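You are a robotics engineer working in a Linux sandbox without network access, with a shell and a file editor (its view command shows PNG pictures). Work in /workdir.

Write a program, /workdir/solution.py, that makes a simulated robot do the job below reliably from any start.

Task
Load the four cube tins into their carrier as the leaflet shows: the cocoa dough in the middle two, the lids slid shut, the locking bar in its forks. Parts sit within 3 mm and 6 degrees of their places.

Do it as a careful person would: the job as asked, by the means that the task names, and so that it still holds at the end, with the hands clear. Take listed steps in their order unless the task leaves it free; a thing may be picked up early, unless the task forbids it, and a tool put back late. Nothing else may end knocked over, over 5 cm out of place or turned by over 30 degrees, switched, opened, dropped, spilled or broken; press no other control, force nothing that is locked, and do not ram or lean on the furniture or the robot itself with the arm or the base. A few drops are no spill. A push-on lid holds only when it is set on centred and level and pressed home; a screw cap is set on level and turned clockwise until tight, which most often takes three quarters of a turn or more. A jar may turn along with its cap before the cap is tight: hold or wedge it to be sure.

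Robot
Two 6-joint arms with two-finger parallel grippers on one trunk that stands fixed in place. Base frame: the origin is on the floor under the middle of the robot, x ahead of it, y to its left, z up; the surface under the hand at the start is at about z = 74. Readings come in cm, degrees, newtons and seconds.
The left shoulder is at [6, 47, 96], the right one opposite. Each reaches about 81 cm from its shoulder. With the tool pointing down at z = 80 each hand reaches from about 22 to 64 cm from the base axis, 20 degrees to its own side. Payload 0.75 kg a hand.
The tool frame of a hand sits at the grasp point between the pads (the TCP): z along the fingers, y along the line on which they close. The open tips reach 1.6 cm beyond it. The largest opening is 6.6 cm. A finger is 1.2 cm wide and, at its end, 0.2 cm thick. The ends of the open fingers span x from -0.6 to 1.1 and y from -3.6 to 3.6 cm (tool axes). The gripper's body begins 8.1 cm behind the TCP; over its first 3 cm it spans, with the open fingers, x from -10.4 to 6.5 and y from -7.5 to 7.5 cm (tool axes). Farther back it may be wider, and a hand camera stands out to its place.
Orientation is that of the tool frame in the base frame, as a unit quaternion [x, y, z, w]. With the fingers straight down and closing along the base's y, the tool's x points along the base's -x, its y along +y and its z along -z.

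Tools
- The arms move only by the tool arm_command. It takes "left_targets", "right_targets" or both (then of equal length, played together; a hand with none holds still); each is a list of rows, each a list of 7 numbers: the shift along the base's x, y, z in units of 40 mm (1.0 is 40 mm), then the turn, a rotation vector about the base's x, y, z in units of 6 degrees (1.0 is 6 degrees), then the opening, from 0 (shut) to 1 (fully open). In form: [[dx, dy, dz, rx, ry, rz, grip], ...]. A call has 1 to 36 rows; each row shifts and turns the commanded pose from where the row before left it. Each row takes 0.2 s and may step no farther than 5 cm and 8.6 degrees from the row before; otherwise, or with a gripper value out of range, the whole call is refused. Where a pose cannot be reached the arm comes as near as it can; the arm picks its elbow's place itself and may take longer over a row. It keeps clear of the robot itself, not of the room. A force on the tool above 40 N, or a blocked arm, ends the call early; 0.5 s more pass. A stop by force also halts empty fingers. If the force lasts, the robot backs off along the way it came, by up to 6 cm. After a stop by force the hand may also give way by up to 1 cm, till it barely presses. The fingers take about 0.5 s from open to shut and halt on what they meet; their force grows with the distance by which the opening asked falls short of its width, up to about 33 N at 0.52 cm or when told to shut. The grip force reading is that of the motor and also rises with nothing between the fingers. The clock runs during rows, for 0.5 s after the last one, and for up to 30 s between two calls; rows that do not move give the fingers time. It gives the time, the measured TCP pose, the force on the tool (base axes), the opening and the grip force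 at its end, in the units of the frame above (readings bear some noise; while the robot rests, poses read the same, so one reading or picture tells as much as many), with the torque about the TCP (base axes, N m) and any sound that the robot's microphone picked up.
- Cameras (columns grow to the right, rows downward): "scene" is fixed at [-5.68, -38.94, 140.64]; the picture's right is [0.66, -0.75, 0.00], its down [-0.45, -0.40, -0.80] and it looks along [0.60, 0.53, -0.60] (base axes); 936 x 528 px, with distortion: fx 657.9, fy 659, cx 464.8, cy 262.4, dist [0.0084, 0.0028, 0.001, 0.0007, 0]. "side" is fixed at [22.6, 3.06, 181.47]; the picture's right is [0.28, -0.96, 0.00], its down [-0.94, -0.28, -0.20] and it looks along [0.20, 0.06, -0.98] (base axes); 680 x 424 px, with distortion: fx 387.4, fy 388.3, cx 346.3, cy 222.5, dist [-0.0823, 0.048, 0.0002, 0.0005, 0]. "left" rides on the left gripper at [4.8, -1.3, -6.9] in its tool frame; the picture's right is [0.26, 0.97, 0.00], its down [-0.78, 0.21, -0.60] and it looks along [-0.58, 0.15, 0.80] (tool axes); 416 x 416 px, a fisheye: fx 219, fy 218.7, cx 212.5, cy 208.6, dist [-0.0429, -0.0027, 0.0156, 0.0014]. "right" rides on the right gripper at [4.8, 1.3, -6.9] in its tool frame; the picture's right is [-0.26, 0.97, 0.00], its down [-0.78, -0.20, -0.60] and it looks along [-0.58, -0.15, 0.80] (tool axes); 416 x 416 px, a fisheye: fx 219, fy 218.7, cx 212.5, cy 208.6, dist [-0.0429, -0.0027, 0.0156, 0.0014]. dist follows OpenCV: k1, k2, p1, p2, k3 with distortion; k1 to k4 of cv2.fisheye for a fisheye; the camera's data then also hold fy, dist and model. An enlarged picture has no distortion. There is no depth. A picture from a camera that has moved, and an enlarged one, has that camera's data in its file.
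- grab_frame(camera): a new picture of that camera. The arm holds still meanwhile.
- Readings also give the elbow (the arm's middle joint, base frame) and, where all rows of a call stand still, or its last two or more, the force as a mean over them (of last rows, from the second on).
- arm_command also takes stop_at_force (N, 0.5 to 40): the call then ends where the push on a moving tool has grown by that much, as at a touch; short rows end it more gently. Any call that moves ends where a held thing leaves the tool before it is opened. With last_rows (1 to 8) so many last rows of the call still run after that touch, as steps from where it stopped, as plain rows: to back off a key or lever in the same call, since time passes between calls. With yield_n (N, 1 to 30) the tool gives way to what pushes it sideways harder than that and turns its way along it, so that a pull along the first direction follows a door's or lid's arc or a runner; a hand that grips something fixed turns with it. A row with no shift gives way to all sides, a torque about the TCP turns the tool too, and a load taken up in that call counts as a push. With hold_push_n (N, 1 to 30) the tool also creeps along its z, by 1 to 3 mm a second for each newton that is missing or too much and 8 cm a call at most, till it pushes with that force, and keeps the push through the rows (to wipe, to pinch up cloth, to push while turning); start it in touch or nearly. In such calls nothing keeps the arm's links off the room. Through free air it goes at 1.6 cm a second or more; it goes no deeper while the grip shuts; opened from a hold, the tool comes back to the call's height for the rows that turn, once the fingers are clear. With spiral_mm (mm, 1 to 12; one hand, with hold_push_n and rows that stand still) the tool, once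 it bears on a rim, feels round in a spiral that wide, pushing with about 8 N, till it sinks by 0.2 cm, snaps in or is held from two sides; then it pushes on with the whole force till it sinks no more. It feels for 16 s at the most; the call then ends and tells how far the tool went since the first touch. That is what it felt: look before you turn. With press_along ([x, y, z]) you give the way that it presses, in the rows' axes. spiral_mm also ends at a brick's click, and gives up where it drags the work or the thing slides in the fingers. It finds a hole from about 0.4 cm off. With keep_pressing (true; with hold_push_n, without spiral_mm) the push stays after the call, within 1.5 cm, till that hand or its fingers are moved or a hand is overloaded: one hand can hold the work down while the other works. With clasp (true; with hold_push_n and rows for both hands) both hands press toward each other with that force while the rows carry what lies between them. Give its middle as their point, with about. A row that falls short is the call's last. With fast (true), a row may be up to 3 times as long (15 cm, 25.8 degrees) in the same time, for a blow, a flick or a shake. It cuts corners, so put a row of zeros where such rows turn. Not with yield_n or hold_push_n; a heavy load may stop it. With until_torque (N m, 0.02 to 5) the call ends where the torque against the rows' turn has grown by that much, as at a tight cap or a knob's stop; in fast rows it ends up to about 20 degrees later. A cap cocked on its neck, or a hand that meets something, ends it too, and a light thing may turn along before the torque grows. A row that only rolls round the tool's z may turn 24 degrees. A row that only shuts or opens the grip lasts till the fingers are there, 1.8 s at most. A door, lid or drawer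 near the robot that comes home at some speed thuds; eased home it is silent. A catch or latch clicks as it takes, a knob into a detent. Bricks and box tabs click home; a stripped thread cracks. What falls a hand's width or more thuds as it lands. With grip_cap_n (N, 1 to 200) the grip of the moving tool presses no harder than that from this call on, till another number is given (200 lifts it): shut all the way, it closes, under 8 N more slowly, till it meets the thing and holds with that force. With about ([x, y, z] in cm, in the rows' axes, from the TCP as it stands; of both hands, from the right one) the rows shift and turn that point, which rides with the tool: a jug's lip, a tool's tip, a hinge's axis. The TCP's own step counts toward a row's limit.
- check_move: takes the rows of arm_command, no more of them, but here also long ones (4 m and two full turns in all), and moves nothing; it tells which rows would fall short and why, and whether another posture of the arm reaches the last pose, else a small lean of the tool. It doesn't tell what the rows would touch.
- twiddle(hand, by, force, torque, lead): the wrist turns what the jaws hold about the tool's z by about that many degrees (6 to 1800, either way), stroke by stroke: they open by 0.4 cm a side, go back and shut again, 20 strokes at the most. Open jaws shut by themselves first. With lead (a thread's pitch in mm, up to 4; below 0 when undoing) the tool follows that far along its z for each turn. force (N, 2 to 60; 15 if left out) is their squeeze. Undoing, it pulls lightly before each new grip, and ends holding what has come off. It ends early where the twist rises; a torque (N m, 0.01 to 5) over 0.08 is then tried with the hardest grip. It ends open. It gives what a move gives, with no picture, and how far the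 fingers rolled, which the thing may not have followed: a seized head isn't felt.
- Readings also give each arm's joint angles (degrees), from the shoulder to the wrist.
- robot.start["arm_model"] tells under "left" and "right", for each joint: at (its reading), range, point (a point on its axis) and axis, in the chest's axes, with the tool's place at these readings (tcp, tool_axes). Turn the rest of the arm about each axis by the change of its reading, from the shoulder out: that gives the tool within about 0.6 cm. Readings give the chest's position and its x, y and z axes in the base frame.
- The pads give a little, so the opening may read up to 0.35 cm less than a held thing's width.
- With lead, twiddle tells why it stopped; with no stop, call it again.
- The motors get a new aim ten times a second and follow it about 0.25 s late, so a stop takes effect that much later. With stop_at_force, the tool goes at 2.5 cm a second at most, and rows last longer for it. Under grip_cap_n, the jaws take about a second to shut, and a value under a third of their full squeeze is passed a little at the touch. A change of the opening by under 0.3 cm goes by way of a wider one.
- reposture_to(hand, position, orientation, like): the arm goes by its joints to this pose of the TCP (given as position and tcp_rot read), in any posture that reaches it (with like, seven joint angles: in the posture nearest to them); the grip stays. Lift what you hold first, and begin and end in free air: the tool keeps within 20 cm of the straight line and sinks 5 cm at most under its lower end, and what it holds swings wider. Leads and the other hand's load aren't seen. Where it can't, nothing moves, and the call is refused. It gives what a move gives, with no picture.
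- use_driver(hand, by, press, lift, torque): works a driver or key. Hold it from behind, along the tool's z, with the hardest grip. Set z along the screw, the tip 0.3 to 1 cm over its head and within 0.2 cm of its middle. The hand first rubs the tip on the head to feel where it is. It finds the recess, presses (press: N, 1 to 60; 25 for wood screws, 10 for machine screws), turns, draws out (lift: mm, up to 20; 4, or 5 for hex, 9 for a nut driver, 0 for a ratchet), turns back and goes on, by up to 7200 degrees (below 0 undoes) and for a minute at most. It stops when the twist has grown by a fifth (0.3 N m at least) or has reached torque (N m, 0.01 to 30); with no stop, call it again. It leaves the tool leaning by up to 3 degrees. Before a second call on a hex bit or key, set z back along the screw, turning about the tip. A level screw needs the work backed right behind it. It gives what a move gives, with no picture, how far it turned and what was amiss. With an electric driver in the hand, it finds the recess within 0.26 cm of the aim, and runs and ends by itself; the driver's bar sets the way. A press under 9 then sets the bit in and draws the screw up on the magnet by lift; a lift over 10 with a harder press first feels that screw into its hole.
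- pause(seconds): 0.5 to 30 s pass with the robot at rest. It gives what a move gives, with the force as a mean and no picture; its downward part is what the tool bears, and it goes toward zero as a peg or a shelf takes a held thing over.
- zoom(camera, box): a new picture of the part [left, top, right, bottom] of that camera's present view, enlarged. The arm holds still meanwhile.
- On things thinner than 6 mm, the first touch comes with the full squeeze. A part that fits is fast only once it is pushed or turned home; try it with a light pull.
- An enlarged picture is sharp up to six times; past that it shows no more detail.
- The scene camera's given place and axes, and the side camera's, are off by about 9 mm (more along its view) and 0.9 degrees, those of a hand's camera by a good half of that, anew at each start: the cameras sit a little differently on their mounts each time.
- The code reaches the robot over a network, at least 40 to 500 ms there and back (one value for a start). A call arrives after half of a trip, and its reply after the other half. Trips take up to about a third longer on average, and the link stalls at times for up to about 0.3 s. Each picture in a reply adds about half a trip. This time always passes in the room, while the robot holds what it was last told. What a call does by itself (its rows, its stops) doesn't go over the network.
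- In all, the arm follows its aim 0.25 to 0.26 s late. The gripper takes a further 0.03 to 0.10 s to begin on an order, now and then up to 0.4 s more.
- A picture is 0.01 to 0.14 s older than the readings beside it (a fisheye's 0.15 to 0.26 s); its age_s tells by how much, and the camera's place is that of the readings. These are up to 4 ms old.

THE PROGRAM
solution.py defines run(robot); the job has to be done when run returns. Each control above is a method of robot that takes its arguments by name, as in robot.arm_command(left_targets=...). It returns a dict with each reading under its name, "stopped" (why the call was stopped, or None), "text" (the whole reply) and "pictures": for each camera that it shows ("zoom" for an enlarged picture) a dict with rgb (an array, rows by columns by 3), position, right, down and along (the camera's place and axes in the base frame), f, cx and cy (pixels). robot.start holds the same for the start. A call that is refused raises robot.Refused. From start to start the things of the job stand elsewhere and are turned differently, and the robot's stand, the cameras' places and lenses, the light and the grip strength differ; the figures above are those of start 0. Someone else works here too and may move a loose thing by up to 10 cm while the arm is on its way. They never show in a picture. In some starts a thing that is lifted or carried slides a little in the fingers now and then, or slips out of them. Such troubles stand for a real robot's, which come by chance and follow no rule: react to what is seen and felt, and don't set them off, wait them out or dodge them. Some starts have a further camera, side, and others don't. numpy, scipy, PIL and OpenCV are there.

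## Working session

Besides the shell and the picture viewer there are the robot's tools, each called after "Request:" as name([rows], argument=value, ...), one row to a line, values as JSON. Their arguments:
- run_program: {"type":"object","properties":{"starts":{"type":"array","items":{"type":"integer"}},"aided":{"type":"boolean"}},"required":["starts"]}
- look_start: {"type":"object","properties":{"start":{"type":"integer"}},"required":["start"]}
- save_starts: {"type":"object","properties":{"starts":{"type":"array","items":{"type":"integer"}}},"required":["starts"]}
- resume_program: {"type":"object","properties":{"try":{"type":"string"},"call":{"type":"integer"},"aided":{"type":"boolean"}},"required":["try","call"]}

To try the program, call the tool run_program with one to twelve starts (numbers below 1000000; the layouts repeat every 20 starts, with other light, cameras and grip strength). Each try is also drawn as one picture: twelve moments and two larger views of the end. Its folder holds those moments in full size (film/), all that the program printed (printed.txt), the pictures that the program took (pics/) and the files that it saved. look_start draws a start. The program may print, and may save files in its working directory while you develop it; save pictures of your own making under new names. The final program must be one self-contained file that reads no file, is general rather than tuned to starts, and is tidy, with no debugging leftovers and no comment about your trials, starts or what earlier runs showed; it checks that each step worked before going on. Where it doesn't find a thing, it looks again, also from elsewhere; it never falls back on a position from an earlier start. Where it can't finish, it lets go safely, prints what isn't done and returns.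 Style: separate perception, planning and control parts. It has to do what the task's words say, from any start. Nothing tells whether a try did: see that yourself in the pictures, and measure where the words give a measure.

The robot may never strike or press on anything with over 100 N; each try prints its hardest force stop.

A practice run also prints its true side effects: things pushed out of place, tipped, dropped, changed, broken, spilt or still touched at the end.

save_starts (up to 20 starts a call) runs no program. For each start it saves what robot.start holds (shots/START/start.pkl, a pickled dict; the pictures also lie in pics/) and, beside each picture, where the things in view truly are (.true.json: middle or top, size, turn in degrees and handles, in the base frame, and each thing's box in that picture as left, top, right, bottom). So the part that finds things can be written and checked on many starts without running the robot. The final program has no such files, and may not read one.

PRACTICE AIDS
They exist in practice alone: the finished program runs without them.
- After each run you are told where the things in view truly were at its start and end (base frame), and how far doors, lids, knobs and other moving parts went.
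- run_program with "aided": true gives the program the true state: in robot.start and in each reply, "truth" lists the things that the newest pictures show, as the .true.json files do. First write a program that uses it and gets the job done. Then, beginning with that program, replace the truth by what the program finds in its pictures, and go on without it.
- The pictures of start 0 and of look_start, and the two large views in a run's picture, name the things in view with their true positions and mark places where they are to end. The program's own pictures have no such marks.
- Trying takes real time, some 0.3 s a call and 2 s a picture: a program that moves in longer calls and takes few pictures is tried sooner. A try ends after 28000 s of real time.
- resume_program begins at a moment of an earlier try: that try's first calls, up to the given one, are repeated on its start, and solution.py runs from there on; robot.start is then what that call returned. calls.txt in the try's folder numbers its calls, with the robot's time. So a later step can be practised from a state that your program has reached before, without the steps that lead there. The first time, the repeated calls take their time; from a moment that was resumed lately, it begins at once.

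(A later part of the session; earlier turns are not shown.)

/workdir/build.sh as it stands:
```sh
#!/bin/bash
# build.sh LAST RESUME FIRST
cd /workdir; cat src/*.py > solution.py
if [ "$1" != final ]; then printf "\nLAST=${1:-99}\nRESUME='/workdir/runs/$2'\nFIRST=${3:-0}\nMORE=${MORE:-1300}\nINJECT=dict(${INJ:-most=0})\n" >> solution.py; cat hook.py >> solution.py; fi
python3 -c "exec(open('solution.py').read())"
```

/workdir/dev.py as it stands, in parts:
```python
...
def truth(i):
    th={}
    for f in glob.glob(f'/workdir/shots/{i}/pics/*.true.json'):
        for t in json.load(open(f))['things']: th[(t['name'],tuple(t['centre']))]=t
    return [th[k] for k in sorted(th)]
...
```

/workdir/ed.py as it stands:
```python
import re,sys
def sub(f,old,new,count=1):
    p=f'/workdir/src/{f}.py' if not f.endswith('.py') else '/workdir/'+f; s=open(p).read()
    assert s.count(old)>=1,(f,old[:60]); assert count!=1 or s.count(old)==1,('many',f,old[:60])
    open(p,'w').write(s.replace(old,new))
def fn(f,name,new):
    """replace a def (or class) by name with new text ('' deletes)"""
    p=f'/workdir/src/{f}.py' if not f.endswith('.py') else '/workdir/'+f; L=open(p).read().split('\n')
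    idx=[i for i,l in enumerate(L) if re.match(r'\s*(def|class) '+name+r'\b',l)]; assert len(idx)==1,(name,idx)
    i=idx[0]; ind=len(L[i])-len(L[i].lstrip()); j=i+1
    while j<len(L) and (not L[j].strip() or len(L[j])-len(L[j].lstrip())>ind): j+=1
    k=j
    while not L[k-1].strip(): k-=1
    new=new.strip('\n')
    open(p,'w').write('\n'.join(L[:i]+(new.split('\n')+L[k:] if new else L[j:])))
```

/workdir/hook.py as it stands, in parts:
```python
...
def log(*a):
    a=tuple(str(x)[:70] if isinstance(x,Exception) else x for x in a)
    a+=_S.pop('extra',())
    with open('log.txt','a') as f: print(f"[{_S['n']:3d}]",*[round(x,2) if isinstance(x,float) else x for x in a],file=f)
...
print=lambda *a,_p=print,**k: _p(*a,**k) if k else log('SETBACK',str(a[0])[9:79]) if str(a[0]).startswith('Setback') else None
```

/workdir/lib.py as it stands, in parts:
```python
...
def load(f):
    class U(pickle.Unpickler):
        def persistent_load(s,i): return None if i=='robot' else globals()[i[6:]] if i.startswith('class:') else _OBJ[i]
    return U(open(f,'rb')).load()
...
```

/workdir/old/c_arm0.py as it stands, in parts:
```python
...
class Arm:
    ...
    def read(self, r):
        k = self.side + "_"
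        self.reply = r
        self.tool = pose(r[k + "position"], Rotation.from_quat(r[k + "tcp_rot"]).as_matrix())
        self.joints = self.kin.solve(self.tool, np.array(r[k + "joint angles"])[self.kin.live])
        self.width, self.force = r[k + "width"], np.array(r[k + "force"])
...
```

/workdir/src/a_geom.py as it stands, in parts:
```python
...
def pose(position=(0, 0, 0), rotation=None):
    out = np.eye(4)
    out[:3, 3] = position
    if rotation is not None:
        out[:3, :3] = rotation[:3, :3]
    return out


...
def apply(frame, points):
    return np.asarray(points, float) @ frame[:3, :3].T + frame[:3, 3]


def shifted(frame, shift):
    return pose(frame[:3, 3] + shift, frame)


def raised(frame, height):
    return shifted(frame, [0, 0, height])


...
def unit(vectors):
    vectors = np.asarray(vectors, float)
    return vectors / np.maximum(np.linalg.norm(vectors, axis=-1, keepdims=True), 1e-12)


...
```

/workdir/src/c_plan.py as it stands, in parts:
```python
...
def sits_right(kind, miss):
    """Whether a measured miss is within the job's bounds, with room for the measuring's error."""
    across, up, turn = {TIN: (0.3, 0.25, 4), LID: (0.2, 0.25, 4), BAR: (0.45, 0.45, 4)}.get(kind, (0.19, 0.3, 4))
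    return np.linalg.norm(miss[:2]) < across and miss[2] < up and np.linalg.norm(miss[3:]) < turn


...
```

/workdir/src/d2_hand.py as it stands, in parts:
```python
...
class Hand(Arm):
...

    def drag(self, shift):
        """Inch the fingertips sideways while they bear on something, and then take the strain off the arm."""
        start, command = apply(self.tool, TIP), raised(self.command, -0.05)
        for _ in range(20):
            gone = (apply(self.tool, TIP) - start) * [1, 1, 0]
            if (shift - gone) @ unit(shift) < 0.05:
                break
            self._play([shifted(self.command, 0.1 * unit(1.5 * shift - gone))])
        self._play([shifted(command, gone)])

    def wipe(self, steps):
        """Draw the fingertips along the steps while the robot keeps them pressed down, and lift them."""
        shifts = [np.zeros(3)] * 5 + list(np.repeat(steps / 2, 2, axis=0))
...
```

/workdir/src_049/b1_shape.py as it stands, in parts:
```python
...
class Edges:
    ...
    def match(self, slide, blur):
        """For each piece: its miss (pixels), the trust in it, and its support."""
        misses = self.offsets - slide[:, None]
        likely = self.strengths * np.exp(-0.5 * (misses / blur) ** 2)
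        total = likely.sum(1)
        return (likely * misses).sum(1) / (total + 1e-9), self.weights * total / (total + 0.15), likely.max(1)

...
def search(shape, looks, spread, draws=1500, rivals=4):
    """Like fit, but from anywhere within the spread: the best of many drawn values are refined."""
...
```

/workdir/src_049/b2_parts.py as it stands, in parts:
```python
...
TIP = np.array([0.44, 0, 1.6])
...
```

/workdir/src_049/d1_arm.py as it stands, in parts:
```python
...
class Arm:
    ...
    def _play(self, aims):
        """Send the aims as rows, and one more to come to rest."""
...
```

```bash
cd /workdir && cat > t80.py <<'E'
import sys,glob,json,numpy as np,re
np.set_printoptions(precision=2,suppress=True)
A=[]
for d in sorted(sum((glob.glob(f'runs/{p}*') for p in sys.argv[1:]),[])):
    L=open(d+'/log.txt').read()
    if '== end 13' not in L or d.endswith('048_start46'): continue
    nl=int(re.search(r'\[ *(\d+)\] == \w+ 8 ',L)[1]); nb=int(re.search(r'\[ *(\d+)\] == \w+ 12 ',L)[1])
    seen={}; 
    for l in L.splitlines():
        if m:=re.search(r'== load_roll (\d)',l): k=int(m[1])%4
        if m:=re.match(r'\[ *(\d+)\] CONFIRM \w+ roll \[(.*?)\]',l): seen[k]=int(m[1]),np.array(m[2].split()[:2],float)
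    last={}
    for l in open(d+'/truth.jsonl'):
        n,T=json.loads(l); C=[t for t in T if t['name']=='tin carrier']
        if not C: continue
        a=np.radians(C[0]['yaw']+90); R=np.array([[np.cos(a),np.sin(a)],[-np.sin(a),np.cos(a)]])
        for t in T:
            p=R@(np.array(t['centre'][:2])-C[0]['centre'][:2]); k=int(round(p[1]/7.6+1.5)); key=t['name'].split()[-1]
            if key in('tin','roll') and abs(p[0]-.5)<1.5 and 0<=k<4:
                ph=0 if seen[k][0]<=n<=nl else 1 if n>=nb else None
                last.setdefault((key,k,ph),[]).append(p-[.5,7.6*(k-1.5)])
    for k in range(4):
        try: A.append([seen[k][1],*(np.mean(last[key,k,ph],0) for ph in (0,1) for key in ('tin','roll'))])
        except KeyError: continue
        a=A[-1]
        if max(np.hypot(*a[4]),np.hypot(*(a[4]-a[3])))>.245: print(d,k,'seen',a[0],'then',a[2]-a[1],'end',a[4]-a[3],'in pocket',a[4])
A=np.array(A); print(len(A),C[0])
for name,v in (('seen',A[:,0]),('tin0',A[:,1]),('tin1',A[:,3]),('roll-tin0',A[:,2]-A[:,1]),('roll-tin1',A[:,4]-A[:,3]),('roll0',A[:,2]),('roll1',A[:,4])): print(name,v.mean(0),v.std(0))
E
python3 t80.py 045 048 049 051; sed -n 1,45p src/b2_parts.py
```

```text
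runs/045_start36 3 seen [ 0.07 -0.08] then [ 0.1 -0.1] end [ 0.  -0.1] in pocket [ 0.2 -0.2]
runs/045_start37 1 seen [ 0.03 -0.  ] then [0.1  0.01] end [ 0.11 -0.09] in pocket [ 0.21 -0.14]
runs/045_start37 3 seen [ 0.13 -0.07] then [ 0.11 -0.09] end [ 0.13 -0.19] in pocket [ 0.25 -0.26]
runs/045_start47 0 seen [ 0.24 -0.04] then [0.2  0.01] end [ 0.21 -0.08] in pocket [ 0.4  -0.16]
runs/045_start48 0 seen [ 0.16 -0.12] then [ 0.1 -0.1] end [ 0.1 -0.1] in pocket [ 0.3  -0.22]
runs/048_start49 3 seen [ 0.15 -0.09] then [ 0.11 -0.09] end [ 0.11 -0.09] in pocket [ 0.23 -0.16]
runs/048_start52 2 seen [ 0.09 -0.03] then [0.1  0.01] end [ 0.01 -0.1 ] in pocket [ 0.21 -0.16]
runs/048_start52 3 seen [0.09 0.11] then [-0.01  0.1 ] end [0.09 0.11] in pocket [0.3  0.06]
runs/048_start53 0 seen [ 0.2  -0.06] then [ 0.21 -0.08] end [ 0.21 -0.08] in pocket [0.39 0.03]
runs/048_start54 1 seen [0.02 0.03] then [ 0.11 -0.09] end [ 0.11 -0.08] in pocket [ 0.24 -0.14]
runs/048_start54 2 seen [ 0.15 -0.11] then [ 0.11 -0.09] end [ 0.12 -0.18] in pocket [ 0.29 -0.21]
runs/048_start56 1 seen [0.18 0.06] then [0.1 0. ] end [0.2 0. ] in pocket [ 0.3  -0.01]
runs/048_start58 1 seen [-0.02 -0.08] then [ 0.11 -0.09] end [ 0.02 -0.2 ] in pocket [ 0.16 -0.26]
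runs/049_start61 1 seen [ 0.02 -0.06] then [ 0.11 -0.19] end [ 0.1  -0.11] in pocket [ 0.2  -0.19]
runs/049_start63 0 seen [ 0.07 -0.13] then [ 0.11 -0.2 ] end [ 0.1 -0.1] in pocket [ 0.2  -0.16]
runs/049_start65 1 seen [-0.01  0.01] then [0.16 0.11] end [0.11 0.01] in pocket [0.26 0.04]
runs/049_start66 3 seen [0.01 0.12] then [0.09 0.11] end [-0.02  0.19] in pocket [0.09 0.25]
runs/049_start67 0 seen [0.23 0.01] then [0.3  0.02] end [0.29 0.02] in pocket [ 0.4  -0.07]
runs/049_start67 3 seen [ 0.15 -0.09] then [ 0.2  -0.09] end [ 0.11 -0.09] in pocket [ 0.21 -0.15]
runs/049_start70 2 seen [0.14 0.04] then [0.1 0. ] end [0.09 0.01] in pocket [0.29 0.  ]
runs/049_start70 3 seen [0.09 0.13] then [0.1 0.1] end [0.09 0.1 ] in pocket [0.29 0.19]
runs/051_start78 0 seen [0.16 0.02] then [ 0.21 -0.08] end [ 0.21 -0.08] in pocket [ 0.31 -0.17]
runs/051_start79 2 seen [ 0.09 -0.09] then [0.1 0. ] end [ 0.1 -0.1] in pocket [ 0.28 -0.15]
runs/051_start79 3 seen [0.05 0.12] then [-0.   0.1] end [0.1 0.1] in pocket [0.28 0.04]
runs/051_start81 0 seen [ 0.14 -0.11] then [ 0.21 -0.19] end [ 0.21 -0.19] in pocket [ 0.3  -0.27]
runs/051_start83 0 seen [0.02 0.01] then [0.1 0. ] end [ 0.1 -0.1] in pocket [ 0.2  -0.15]
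runs/051_start83 3 seen [ 0.14 -0.09] then [ 0.1 -0.1] end [ 0.16 -0.09] in pocket [ 0.21 -0.13]
runs/051_start85 0 seen [ 0.17 -0.06] then [ 0.2  -0.09] end [ 0.21 -0.09] in pocket [ 0.3  -0.07]
runs/051_start86 2 seen [ 0.13 -0.06] then [ 0.01 -0.1 ] end [ 0.11 -0.1 ] in pocket [ 0.24 -0.19]
180 {'name': 'tin carrier', 'centre': [59.9, 17.4, 77.2], 'size': [34.4, 8.7, 6.4], 'yaw': -97.0, 'tilt': 0, 'foot_top_z': [74.0, 80.4]}
seen [0.   0.01] [0.09 0.08]
tin0 [0.02 0.04] [0.07 0.06]
tin1 [ 0.1  -0.05] [0.05 0.05]
roll-tin0 [0.   0.01] [0.1  0.09]
roll-tin1 [0. 0.] [0.09 0.08]
roll0 [0.02 0.05] [0.12 0.09]
roll1 [ 0.11 -0.05] [0.11 0.09]


# ----------------------------------------------------------------------------
# The parts. Each frame has its origin under the part's middle, z up, and x the
# way that the lids slide.
# ----------------------------------------------------------------------------

TABLE_Z = 74.0
FULL_WIDTH = 6.6
TIP = np.array([0.44, 0, 1.6])
PINCH = np.array([0.2, 0, 0.9])
TRAY_FLOOR = 0.4
CARRIER_FLOOR = 0.36
POCKET_TOP = 1.86
POCKET_PITCH = 7.6
POCKETS = [pose([0.5, POCKET_PITCH * k, CARRIER_FLOOR]) for k in (-1.5, -0.5, 0.5, 1.5)]
FORK_TOP = 6.4
BAR_SEAT = pose([-3.13, 0, 4.3])
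BAR_HALF = 16.8
BAR_ENDS = np.array([[0, -BAR_HALF, 0], [0, BAR_HALF, 0]])
BAR_HEIGHT = 1.7
BAR_WIDTH = 0.6
BAR_FLIP = pose([0, 0, BAR_HEIGHT], rot_y(180))
TIN_HEIGHT = 5.4
TIN_FLOOR = 0.12
RIM_HALF = 2.95
ROLL_RADIUS = 1.85
ROLL_HEIGHT = 4.0
ROLL_SEAT = pose([0, 0, 0.3])
LID_HALF = 3.17
LID_SKIRT = 0.62
LID_TOP = 0.82
TAB_HALF = 1.4
TAB_X = 0.13 - LID_HALF
TAB_TOP = 2.72
LID_SHUT = pose([0, 0, TIN_HEIGHT - LID_SKIRT])


def carrier_solids():
    floor, seat, slot = CARRIER_FLOOR, BAR_SEAT[2, 3], BAR_SEAT[0, 3]
    solids = [box([-4.3, 4.3], [-17.2, 17.2], [0, floor])]
    for pocket in POCKETS:
        solids += square_ring([(3.03, floor), (2.98, POCKET_TOP), (2.84, 1.55), (2.82, floor)], pocket[:2, 3])
    prongs = [[[slot + side * x, y, z] for y in (15.62, 17.2)
               for x, z in ((1.17, seat), (1.17, FORK_TOP), (0.62, FORK_TOP), (0.36, 6.0), (0.36, seat))]
```

View /workdir/runs/051_start81/film.png

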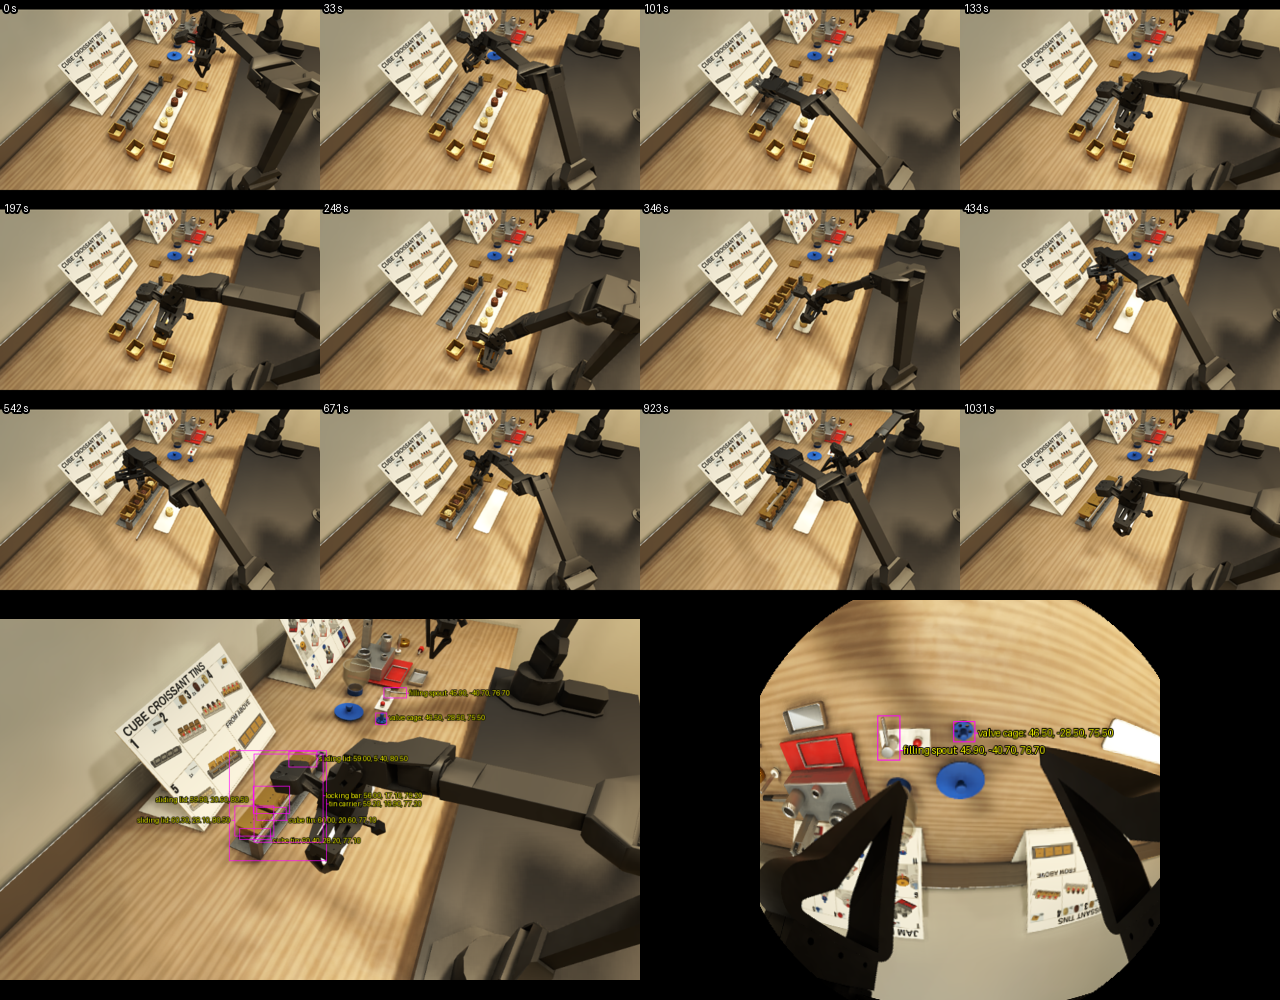

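```bash
cd /workdir && ls start0 start0/pics; python3 -c "
import json
T=json.load(open('shots/100/pics/000_scene.true.json'))
T=T if isinstance(T,list) else T.get('things',T)
for t in T: 
    if set(t)-{'name','centre','size','yaw','tilt','foot_top_z','box'}: print(t)
print([t['name'] for t in T])
" | cut -c1-600
```

```text
start0:
pics

start0/pics:
000_left.json
000_left.png
000_right.json
000_right.png
000_scene.json
000_scene.png
000_side.json
000_side.png
['tin carrier', 'cube tin', 'frozen plain dough roll', 'sliding lid', 'cube tin', 'frozen cocoa dough roll', 'sliding lid', 'cube tin', 'frozen cocoa dough roll', 'sliding lid', 'cube tin', 'frozen plain dough roll', 'sliding lid', 'locking bar', 'dough tray', 'valve cage']
```

```bash
cd /workdir && python3 - <<'E'
from ed import *
sub('b2_parts','ROLL_SEAT = pose([0, 0, 0.3])','ROLL_SEAT = pose([-0.05, 0.02, 0.3])  # allows for half of the play that the lid pushes the tin through')
sub('c_plan','(0.19, 0.3, 4)','(0.15, 0.3, 4)')
fn('d2_hand','drag','''    def drag(self, shift):
        """Inch the fingertips sideways while they bear on something, and then take the strain off the arm."""
        start, command, nearest = apply(self.tool, TIP), raised(self.command, -0.05), np.inf
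        for _ in range(20):
            gone = (apply(self.tool, TIP) - start) * [1, 1, 0]
            left = np.linalg.norm(shift - gone)
            if not 0.06 < left < nearest + 0.03:
                break
            nearest = min(nearest, left)
            self._play([shifted(self.command, 0.1 * unit(shift - gone))])
        self._play([shifted(command, gone)])
''')
E
INJ="most=0,off=.2" MORE=1000 ./build.sh 8
```

```text
(no output)
```

Request:
run_program(starts=[89,90,91,92], aided=true)

```text
start 89: the program ran to its end; ended at 1122 s after 563 calls; force stops 0; side effects: none; picture: runs/052_start89/film.png
truly, at the start (base frame, cm): tin carrier middle [56.8, 17.6, 77.2], turned -97.0 degrees; cube tin middle [46.0, 39.2, 76.7], turned -91.0 degrees; frozen plain dough roll middle [43.6, 29.7, 76.4], turned -100.0 degrees; sliding lid middle [37.3, -2.1, 75.4], turned -92.0 degrees; cube tin middle [48.0, 54.1, 76.7], turned -84.0 degrees; frozen cocoa dough roll middle [41.3, 15.9, 76.4], turned -30.0 degrees; sliding lid middle [38.3, -15.0, 75.4], turned -91.0 degrees; cube tin middle [61.0, 40.5, 76.7], turned -104.0 degrees; frozen cocoa dough roll middle [40.1, 9.0, 76.4], turned 40.0 degrees; sliding lid middle [55.4, -5.2, 75.4], turned -87.0 degrees; cube tin middle [60.1, 53.5, 76.7], turned -122.0 degrees; frozen plain dough roll middle [42.5, 22.8, 76.4], turned 110.0 degrees; sliding lid middle [65.4, -15.6, 75.4], turned -75.0 degrees; locking bar middle [67.4, 18.6, 74.8], turned -93.0 degrees; dough tray middle [41.9, 19.4, 74.4], turned -100.0 degrees; valve cage middle [46.5, -28.5, 75.5], turned -90.0 degrees
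truly, at the end (base frame, cm): tin carrier middle [56.8, 17.6, 77.2], turned -97.0 degrees; cube tin middle [57.0, 13.8, 77.1], turned -97.0 degrees; frozen plain dough roll middle [56.0, 6.3, 76.7], turned -130.0 degrees; sliding lid middle [37.3, -2.1, 75.4], turned -92.0 degrees; cube tin middle [56.0, 6.2, 77.1], turned -97.0 degrees; frozen cocoa dough roll middle [56.9, 13.8, 76.7], turned -61.0 degrees; sliding lid middle [38.3, -15.0, 75.4], turned -91.0 degrees; cube tin middle [58.7, 28.8, 77.1], turned -97.0 degrees; frozen cocoa dough roll middle [57.9, 21.3, 76.7], turned 9.0 degrees; sliding lid middle [55.4, -5.2, 75.4], turned -87.0 degrees; cube tin middle [57.9, 21.3, 77.1], turned -97.0 degrees; frozen plain dough roll middle [58.6, 28.8, 76.7], turned 79.0 degrees; sliding lid middle [65.4, -15.6, 75.4], turned -75.0 degrees; locking bar middle [48.8, 22.2, 74.8], turned -99.0 degrees; dough tray middle [41.9, 19.4, 74.4], turned -100.0 degrees; leaflet middle [84.1, 13.3, 87.3], turned -89.0 degrees

start 90: the program ran to its end; ended at 1184 s after 668 calls; force stops 0; side effects: none; picture: runs/052_start90/film.png
truly, at the start (base frame, cm): tin carrier middle [60.3, 17.3, 77.2], turned -83.0 degrees; cube tin middle [39.6, 37.8, 76.7], turned -88.0 degrees; frozen plain dough roll middle [43.3, 27.7, 76.4], turned -104.0 degrees; sliding lid middle [48.4, -5.6, 75.4], turned -89.0 degrees; cube tin middle [48.2, 38.6, 76.7], turned -85.0 degrees; frozen cocoa dough roll middle [40.0, 14.1, 76.4], turned -34.0 degrees; sliding lid middle [46.6, -17.0, 75.4], turned -117.0 degrees; cube tin middle [63.4, 40.8, 76.7], turned -103.0 degrees; frozen cocoa dough roll middle [38.4, 7.3, 76.4], turned 36.0 degrees; sliding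 lid middle [56.7, -5.6, 75.4], turned -91.0 degrees; cube tin middle [69.7, 49.7, 76.7], turned -100.0 degrees; frozen plain dough roll middle [41.7, 20.9, 76.4], turned 106.0 degrees; sliding lid middle [57.6, -14.7, 75.4], turned -74.0 degrees; locking bar middle [70.3, 15.2, 74.8], turned -90.0 degrees; dough tray middle [40.8, 17.5, 74.4], turned -104.0 degrees; valve cage middle [46.5, -28.5, 75.5], turned -90.0 degrees
truly, at the end (base frame, cm): tin carrier middle [57.6, 18.2, 77.2], turned -91.0 degrees; cube tin middle [58.0, 14.4, 77.1], turned -91.0 degrees; frozen plain dough roll middle [58.2, 6.7, 76.7], turned -104.0 degrees; sliding lid middle [48.4, -5.6, 75.4], turned -89.0 degrees; cube tin middle [58.1, 6.7, 77.1], turned -91.0 degrees; frozen cocoa dough roll middle [58.0, 14.5, 76.7], turned -60.0 degrees; sliding lid middle [46.6, -17.0, 75.4], turned -117.0 degrees; cube tin middle [58.2, 21.9, 77.1], turned -91.0 degrees; frozen cocoa dough roll middle [58.3, 22.0, 76.7], turned 8.0 degrees; sliding lid middle [56.7, -5.6, 75.4], turned -91.0 degrees; cube tin middle [58.3, 29.6, 77.1], turned -91.0 degrees; frozen plain dough roll middle [58.3, 29.7, 76.7], turned 82.0 degrees; sliding lid middle [57.6, -14.7, 75.4], turned -74.0 degrees; locking bar middle [49.0, 17.1, 74.8], turned -94.0 degrees; dough tray middle [40.8, 17.5, 74.4], turned -103.0 degrees; valve cage middle [46.5, -28.5, 75.5], turned -90.0 degrees

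start 91: the program ran to its end; ended at 860 s after 489 calls; force stops 0; side effects: none; picture: runs/052_start91/film.png
truly, at the start (base frame, cm): tin carrier middle [56.6, 17.2, 77.2], turned -88.0 degrees; cube tin middle [39.9, 36.1, 76.7], turned -83.0 degrees; frozen plain dough roll middle [41.3, 25.8, 76.4], turned -80.0 degrees; sliding lid middle [41.7, -5.8, 75.4], turned -97.0 degrees; cube tin middle [48.2, 48.9, 76.7], turned -95.0 degrees; frozen cocoa dough roll middle [43.7, 12.0, 76.4], turned -10.0 degrees; sliding lid middle [40.7, -16.5, 75.4], turned -104.0 degrees; cube tin middle [51.2, 39.5, 76.7], turned -93.0 degrees; frozen cocoa dough roll middle [44.9, 5.1, 76.4], turned 60.0 degrees; sliding lid middle [59.9, -5.8, 75.4], turned -87.0 degrees; cube tin middle [69.0, 46.3, 76.7], turned -112.0 degrees; frozen plain dough roll middle [42.5, 18.9, 76.4], turned 130.0 degrees; sliding lid middle [68.3, -14.7, 75.4], turned -80.0 degrees; locking bar middle [67.4, 12.6, 74.8], turned -92.0 degrees; dough tray middle [43.1, 15.5, 74.4], turned -80.0 degrees; valve cage middle [46.5, -28.5, 75.5], turned -90.0 degrees
truly, at the end (base frame, cm): tin carrier middle [56.6, 17.2, 77.2], turned -88.0 degrees; cube tin middle [57.4, 5.9, 77.1], turned -88.0 degrees; frozen plain dough roll middle [57.3, 6.0, 76.7], turned -123.0 degrees; sliding lid middle [41.7, -5.8, 75.4], turned -97.0 degrees; cube tin middle [57.3, 13.4, 77.1], turned -88.0 degrees; frozen cocoa dough roll middle [57.2, 13.4, 76.7], turned -34.0 degrees; sliding lid middle [40.7, -16.5, 75.4], turned -104.0 degrees; cube tin middle [57.0, 21.1, 77.1], turned -88.0 degrees; frozen cocoa dough roll middle [57.0, 21.2, 76.7], turned 36.0 degrees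; sliding lid middle [59.9, -5.8, 75.4], turned -87.0 degrees; cube tin middle [56.7, 28.7, 77.1], turned -88.0 degrees; frozen plain dough roll middle [56.7, 28.8, 76.7], turned 107.0 degrees; sliding lid middle [68.3, -14.7, 75.4], turned -80.0 degrees; locking bar middle [63.0, 32.0, 74.8], turned -84.0 degrees; dough tray middle [43.1, 15.5, 74.4], turned -80.0 degrees; leaflet middle [82.8, 18.1, 87.3], turned -89.0 degrees

start 92: the program ran to its end; ended at 709 s after 395 calls; force stops 0; side effects: none; picture: runs/052_start92/film.png
truly, at the start (base frame, cm): tin carrier middle [59.6, 16.8, 77.2], turned -91.0 degrees; cube tin middle [43.5, 40.2, 76.7], turned -82.0 degrees; frozen plain dough roll middle [45.2, 29.9, 76.4], turned -105.0 degrees; sliding lid middle [38.5, -1.6, 75.4], turned -98.0 degrees; cube tin middle [45.7, 53.0, 76.7], turned -126.0 degrees; frozen cocoa dough roll middle [41.6, 16.4, 76.4], turned -35.0 degrees; sliding lid middle [45.8, -12.3, 75.4], turned -116.0 degrees; cube tin middle [52.4, 40.6, 76.7], turned -97.0 degrees; frozen cocoa dough roll middle [39.8, 9.6, 76.4], turned 35.0 degrees; sliding lid middle [60.7, -6.2, 75.4], turned -78.0 degrees; cube tin middle [56.3, 53.9, 76.7], turned -72.0 degrees; frozen plain dough roll middle [43.4, 23.1, 76.4], turned 105.0 degrees; sliding lid middle [57.6, -16.7, 75.4], turned -62.0 degrees; locking bar middle [70.0, 22.9, 74.8], turned -89.0 degrees; dough tray middle [42.5, 19.8, 74.4], turned -105.0 degrees; valve cage middle [46.5, -28.5, 75.5], turned -90.0 degrees
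truly, at the end (base frame, cm): tin carrier middle [58.7, 17.3, 77.2], turned -94.0 degrees; cube tin middle [58.9, 13.5, 77.1], turned -94.0 degrees; frozen plain dough roll middle [58.4, 5.8, 76.7], turned -110.0 degrees; sliding lid middle [38.5, -1.6, 75.4], turned -98.0 degrees; cube tin middle [58.4, 5.9, 77.1], turned -94.0 degrees; frozen cocoa dough roll middle [58.8, 13.6, 76.7], turned -65.0 degrees; sliding lid middle [45.8, -12.3, 75.4], turned -116.0 degrees; cube tin middle [59.6, 21.0, 77.1], turned -94.0 degrees; frozen cocoa dough roll middle [59.7, 21.1, 76.7], turned 6.0 degrees; sliding lid middle [60.7, -6.2, 75.4], turned -78.0 degrees; cube tin middle [60.1, 28.6, 77.1], turned -94.0 degrees; frozen plain dough roll middle [60.1, 28.6, 76.7], turned 74.0 degrees; sliding lid middle [57.6, -16.7, 75.4], turned -62.0 degrees; locking bar middle [49.9, 17.7, 74.8], turned -94.0 degrees; dough tray middle [42.5, 19.8, 74.4], turned -105.0 degrees; leaflet middle [83.2, 10.9, 87.3], turned -89.0 degrees
```

```bash
cd /workdir; ./sb 052; ./dr 052 1
```

```text
start89 71 tin0: tin is not where it was.
start90 
start91 
start92 
89/0: C -9,16 (-12,19) T -8,12,-8 | 6,-15>30,-21,-3 C 19,1 (20,2) T 18,-1,50 | -17,1>-9,-4,-55 C 21,1 (20,2) T 28,-21,-2 | -29,2>-39,14,-2 C 6,4 (-1,10)
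89/1: C -44,-8 (-60,-6) T 9,-10,-11 | 40,3>42,1,3 C -4,-5 (-10,-1)
89/2: C -54,-3 (-61,4) T 9,1,-9 | 48,-3>53,-1,-2 C 15,-4 (10,1)
89/3: C -5,17 (-13,29) T 15,2,4 | 3,-16>11,1,-2 C 2,20 (-12,19) T 17,-8,0 | -6,-27>-9,-35,-2 C 3,-5 (-10,-1)
90/0: C -13,57 (-21,60) T -6,11,-3 | 11,-51>16,-48,-1 C -5,19 (-10,30) T 4,-1,-4 | 7,-27>9,-25,0 C 14,-7 (20,0)
90/1: C 15,-23 (10,-20) T -5,1,5 | -14,21>9,-3,-2 C 28,-26 (10,-20) T 8,-4,4 | -32,31>7,-5,0 C 38,-33 (30,-30) T 23,6,6 | -49,43>-59,53,-3 C 6,1 (0,0)
90/2: C -8,23 (-10,20) T 8,-3,-4 | 7,-21>8,-25,1 C 14,2 (10,0)
90/3: C 21,-11 (10,-10) T -4,9,1 | -18,10>6,-4,-4 C 30,-11 (20,-10) T 15,16,2 | -36,13>12,-4,-2 C 36,-10 (30,-10) T 8,20,0 | -52,15>10,-3,-3 C 37,-6 (30,0) T 4,5,-1 | -63,11>-65,17,2 C -27,16 (-40,20) T 22,15,3 | 24,-15>30,-10,0 C 4,4 (0,10)
91/0: C 7,23 (0,20) T 13,-22,-1 | -6,-21>13,-20,-2 C 25,-14 (20,-11) T 13,-3,7 | -23,12>2,0,-2 C 33,-18 (29,-21) T 16,-2,5 | -39,20>9,-3,2 C 43,-26 (39,-21) T -2,-7,10 | -56,33>-58,44,-3 C 22,-13 (20,-10) T 23,-3,5 | -46,26>-46,32,1 C -4,5 (-10,10)
91/1: C -66,21 (-69,22) T 10,0,-6 | 60,-17>65,-23,1 C -4,-5 (-10,0)
91/2: C 12,8 (0,10)
91/3: C 0,-1 (0,10)
92/0: C 5,-10 (1,-10)
92/1: C -12,6 (-11,9)
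92/2: C -3,18 (-11,19) T 3,2,0 | 2,-16>17,-18,1 C 14,6 (9,11)
92/3: C -17,12 (-21,19) T 7,3,7 | 15,-12>10,-9,-4 C 3,3 (0,0)
```

```bash
cd /workdir && python3 - <<'E'
from ed import *
sub('d2_hand','''            nearest = min(nearest, left)
''','''            if gone @ shift > 0.7 * shift @ shift:
                nearest = min(nearest, left)
''')
sub('d2_hand','''        for _ in range(20):
            gone''','''        for _ in range(24):
            gone''')
E
MORE=1400 ./build.sh 99
```

```text
(no output)
```

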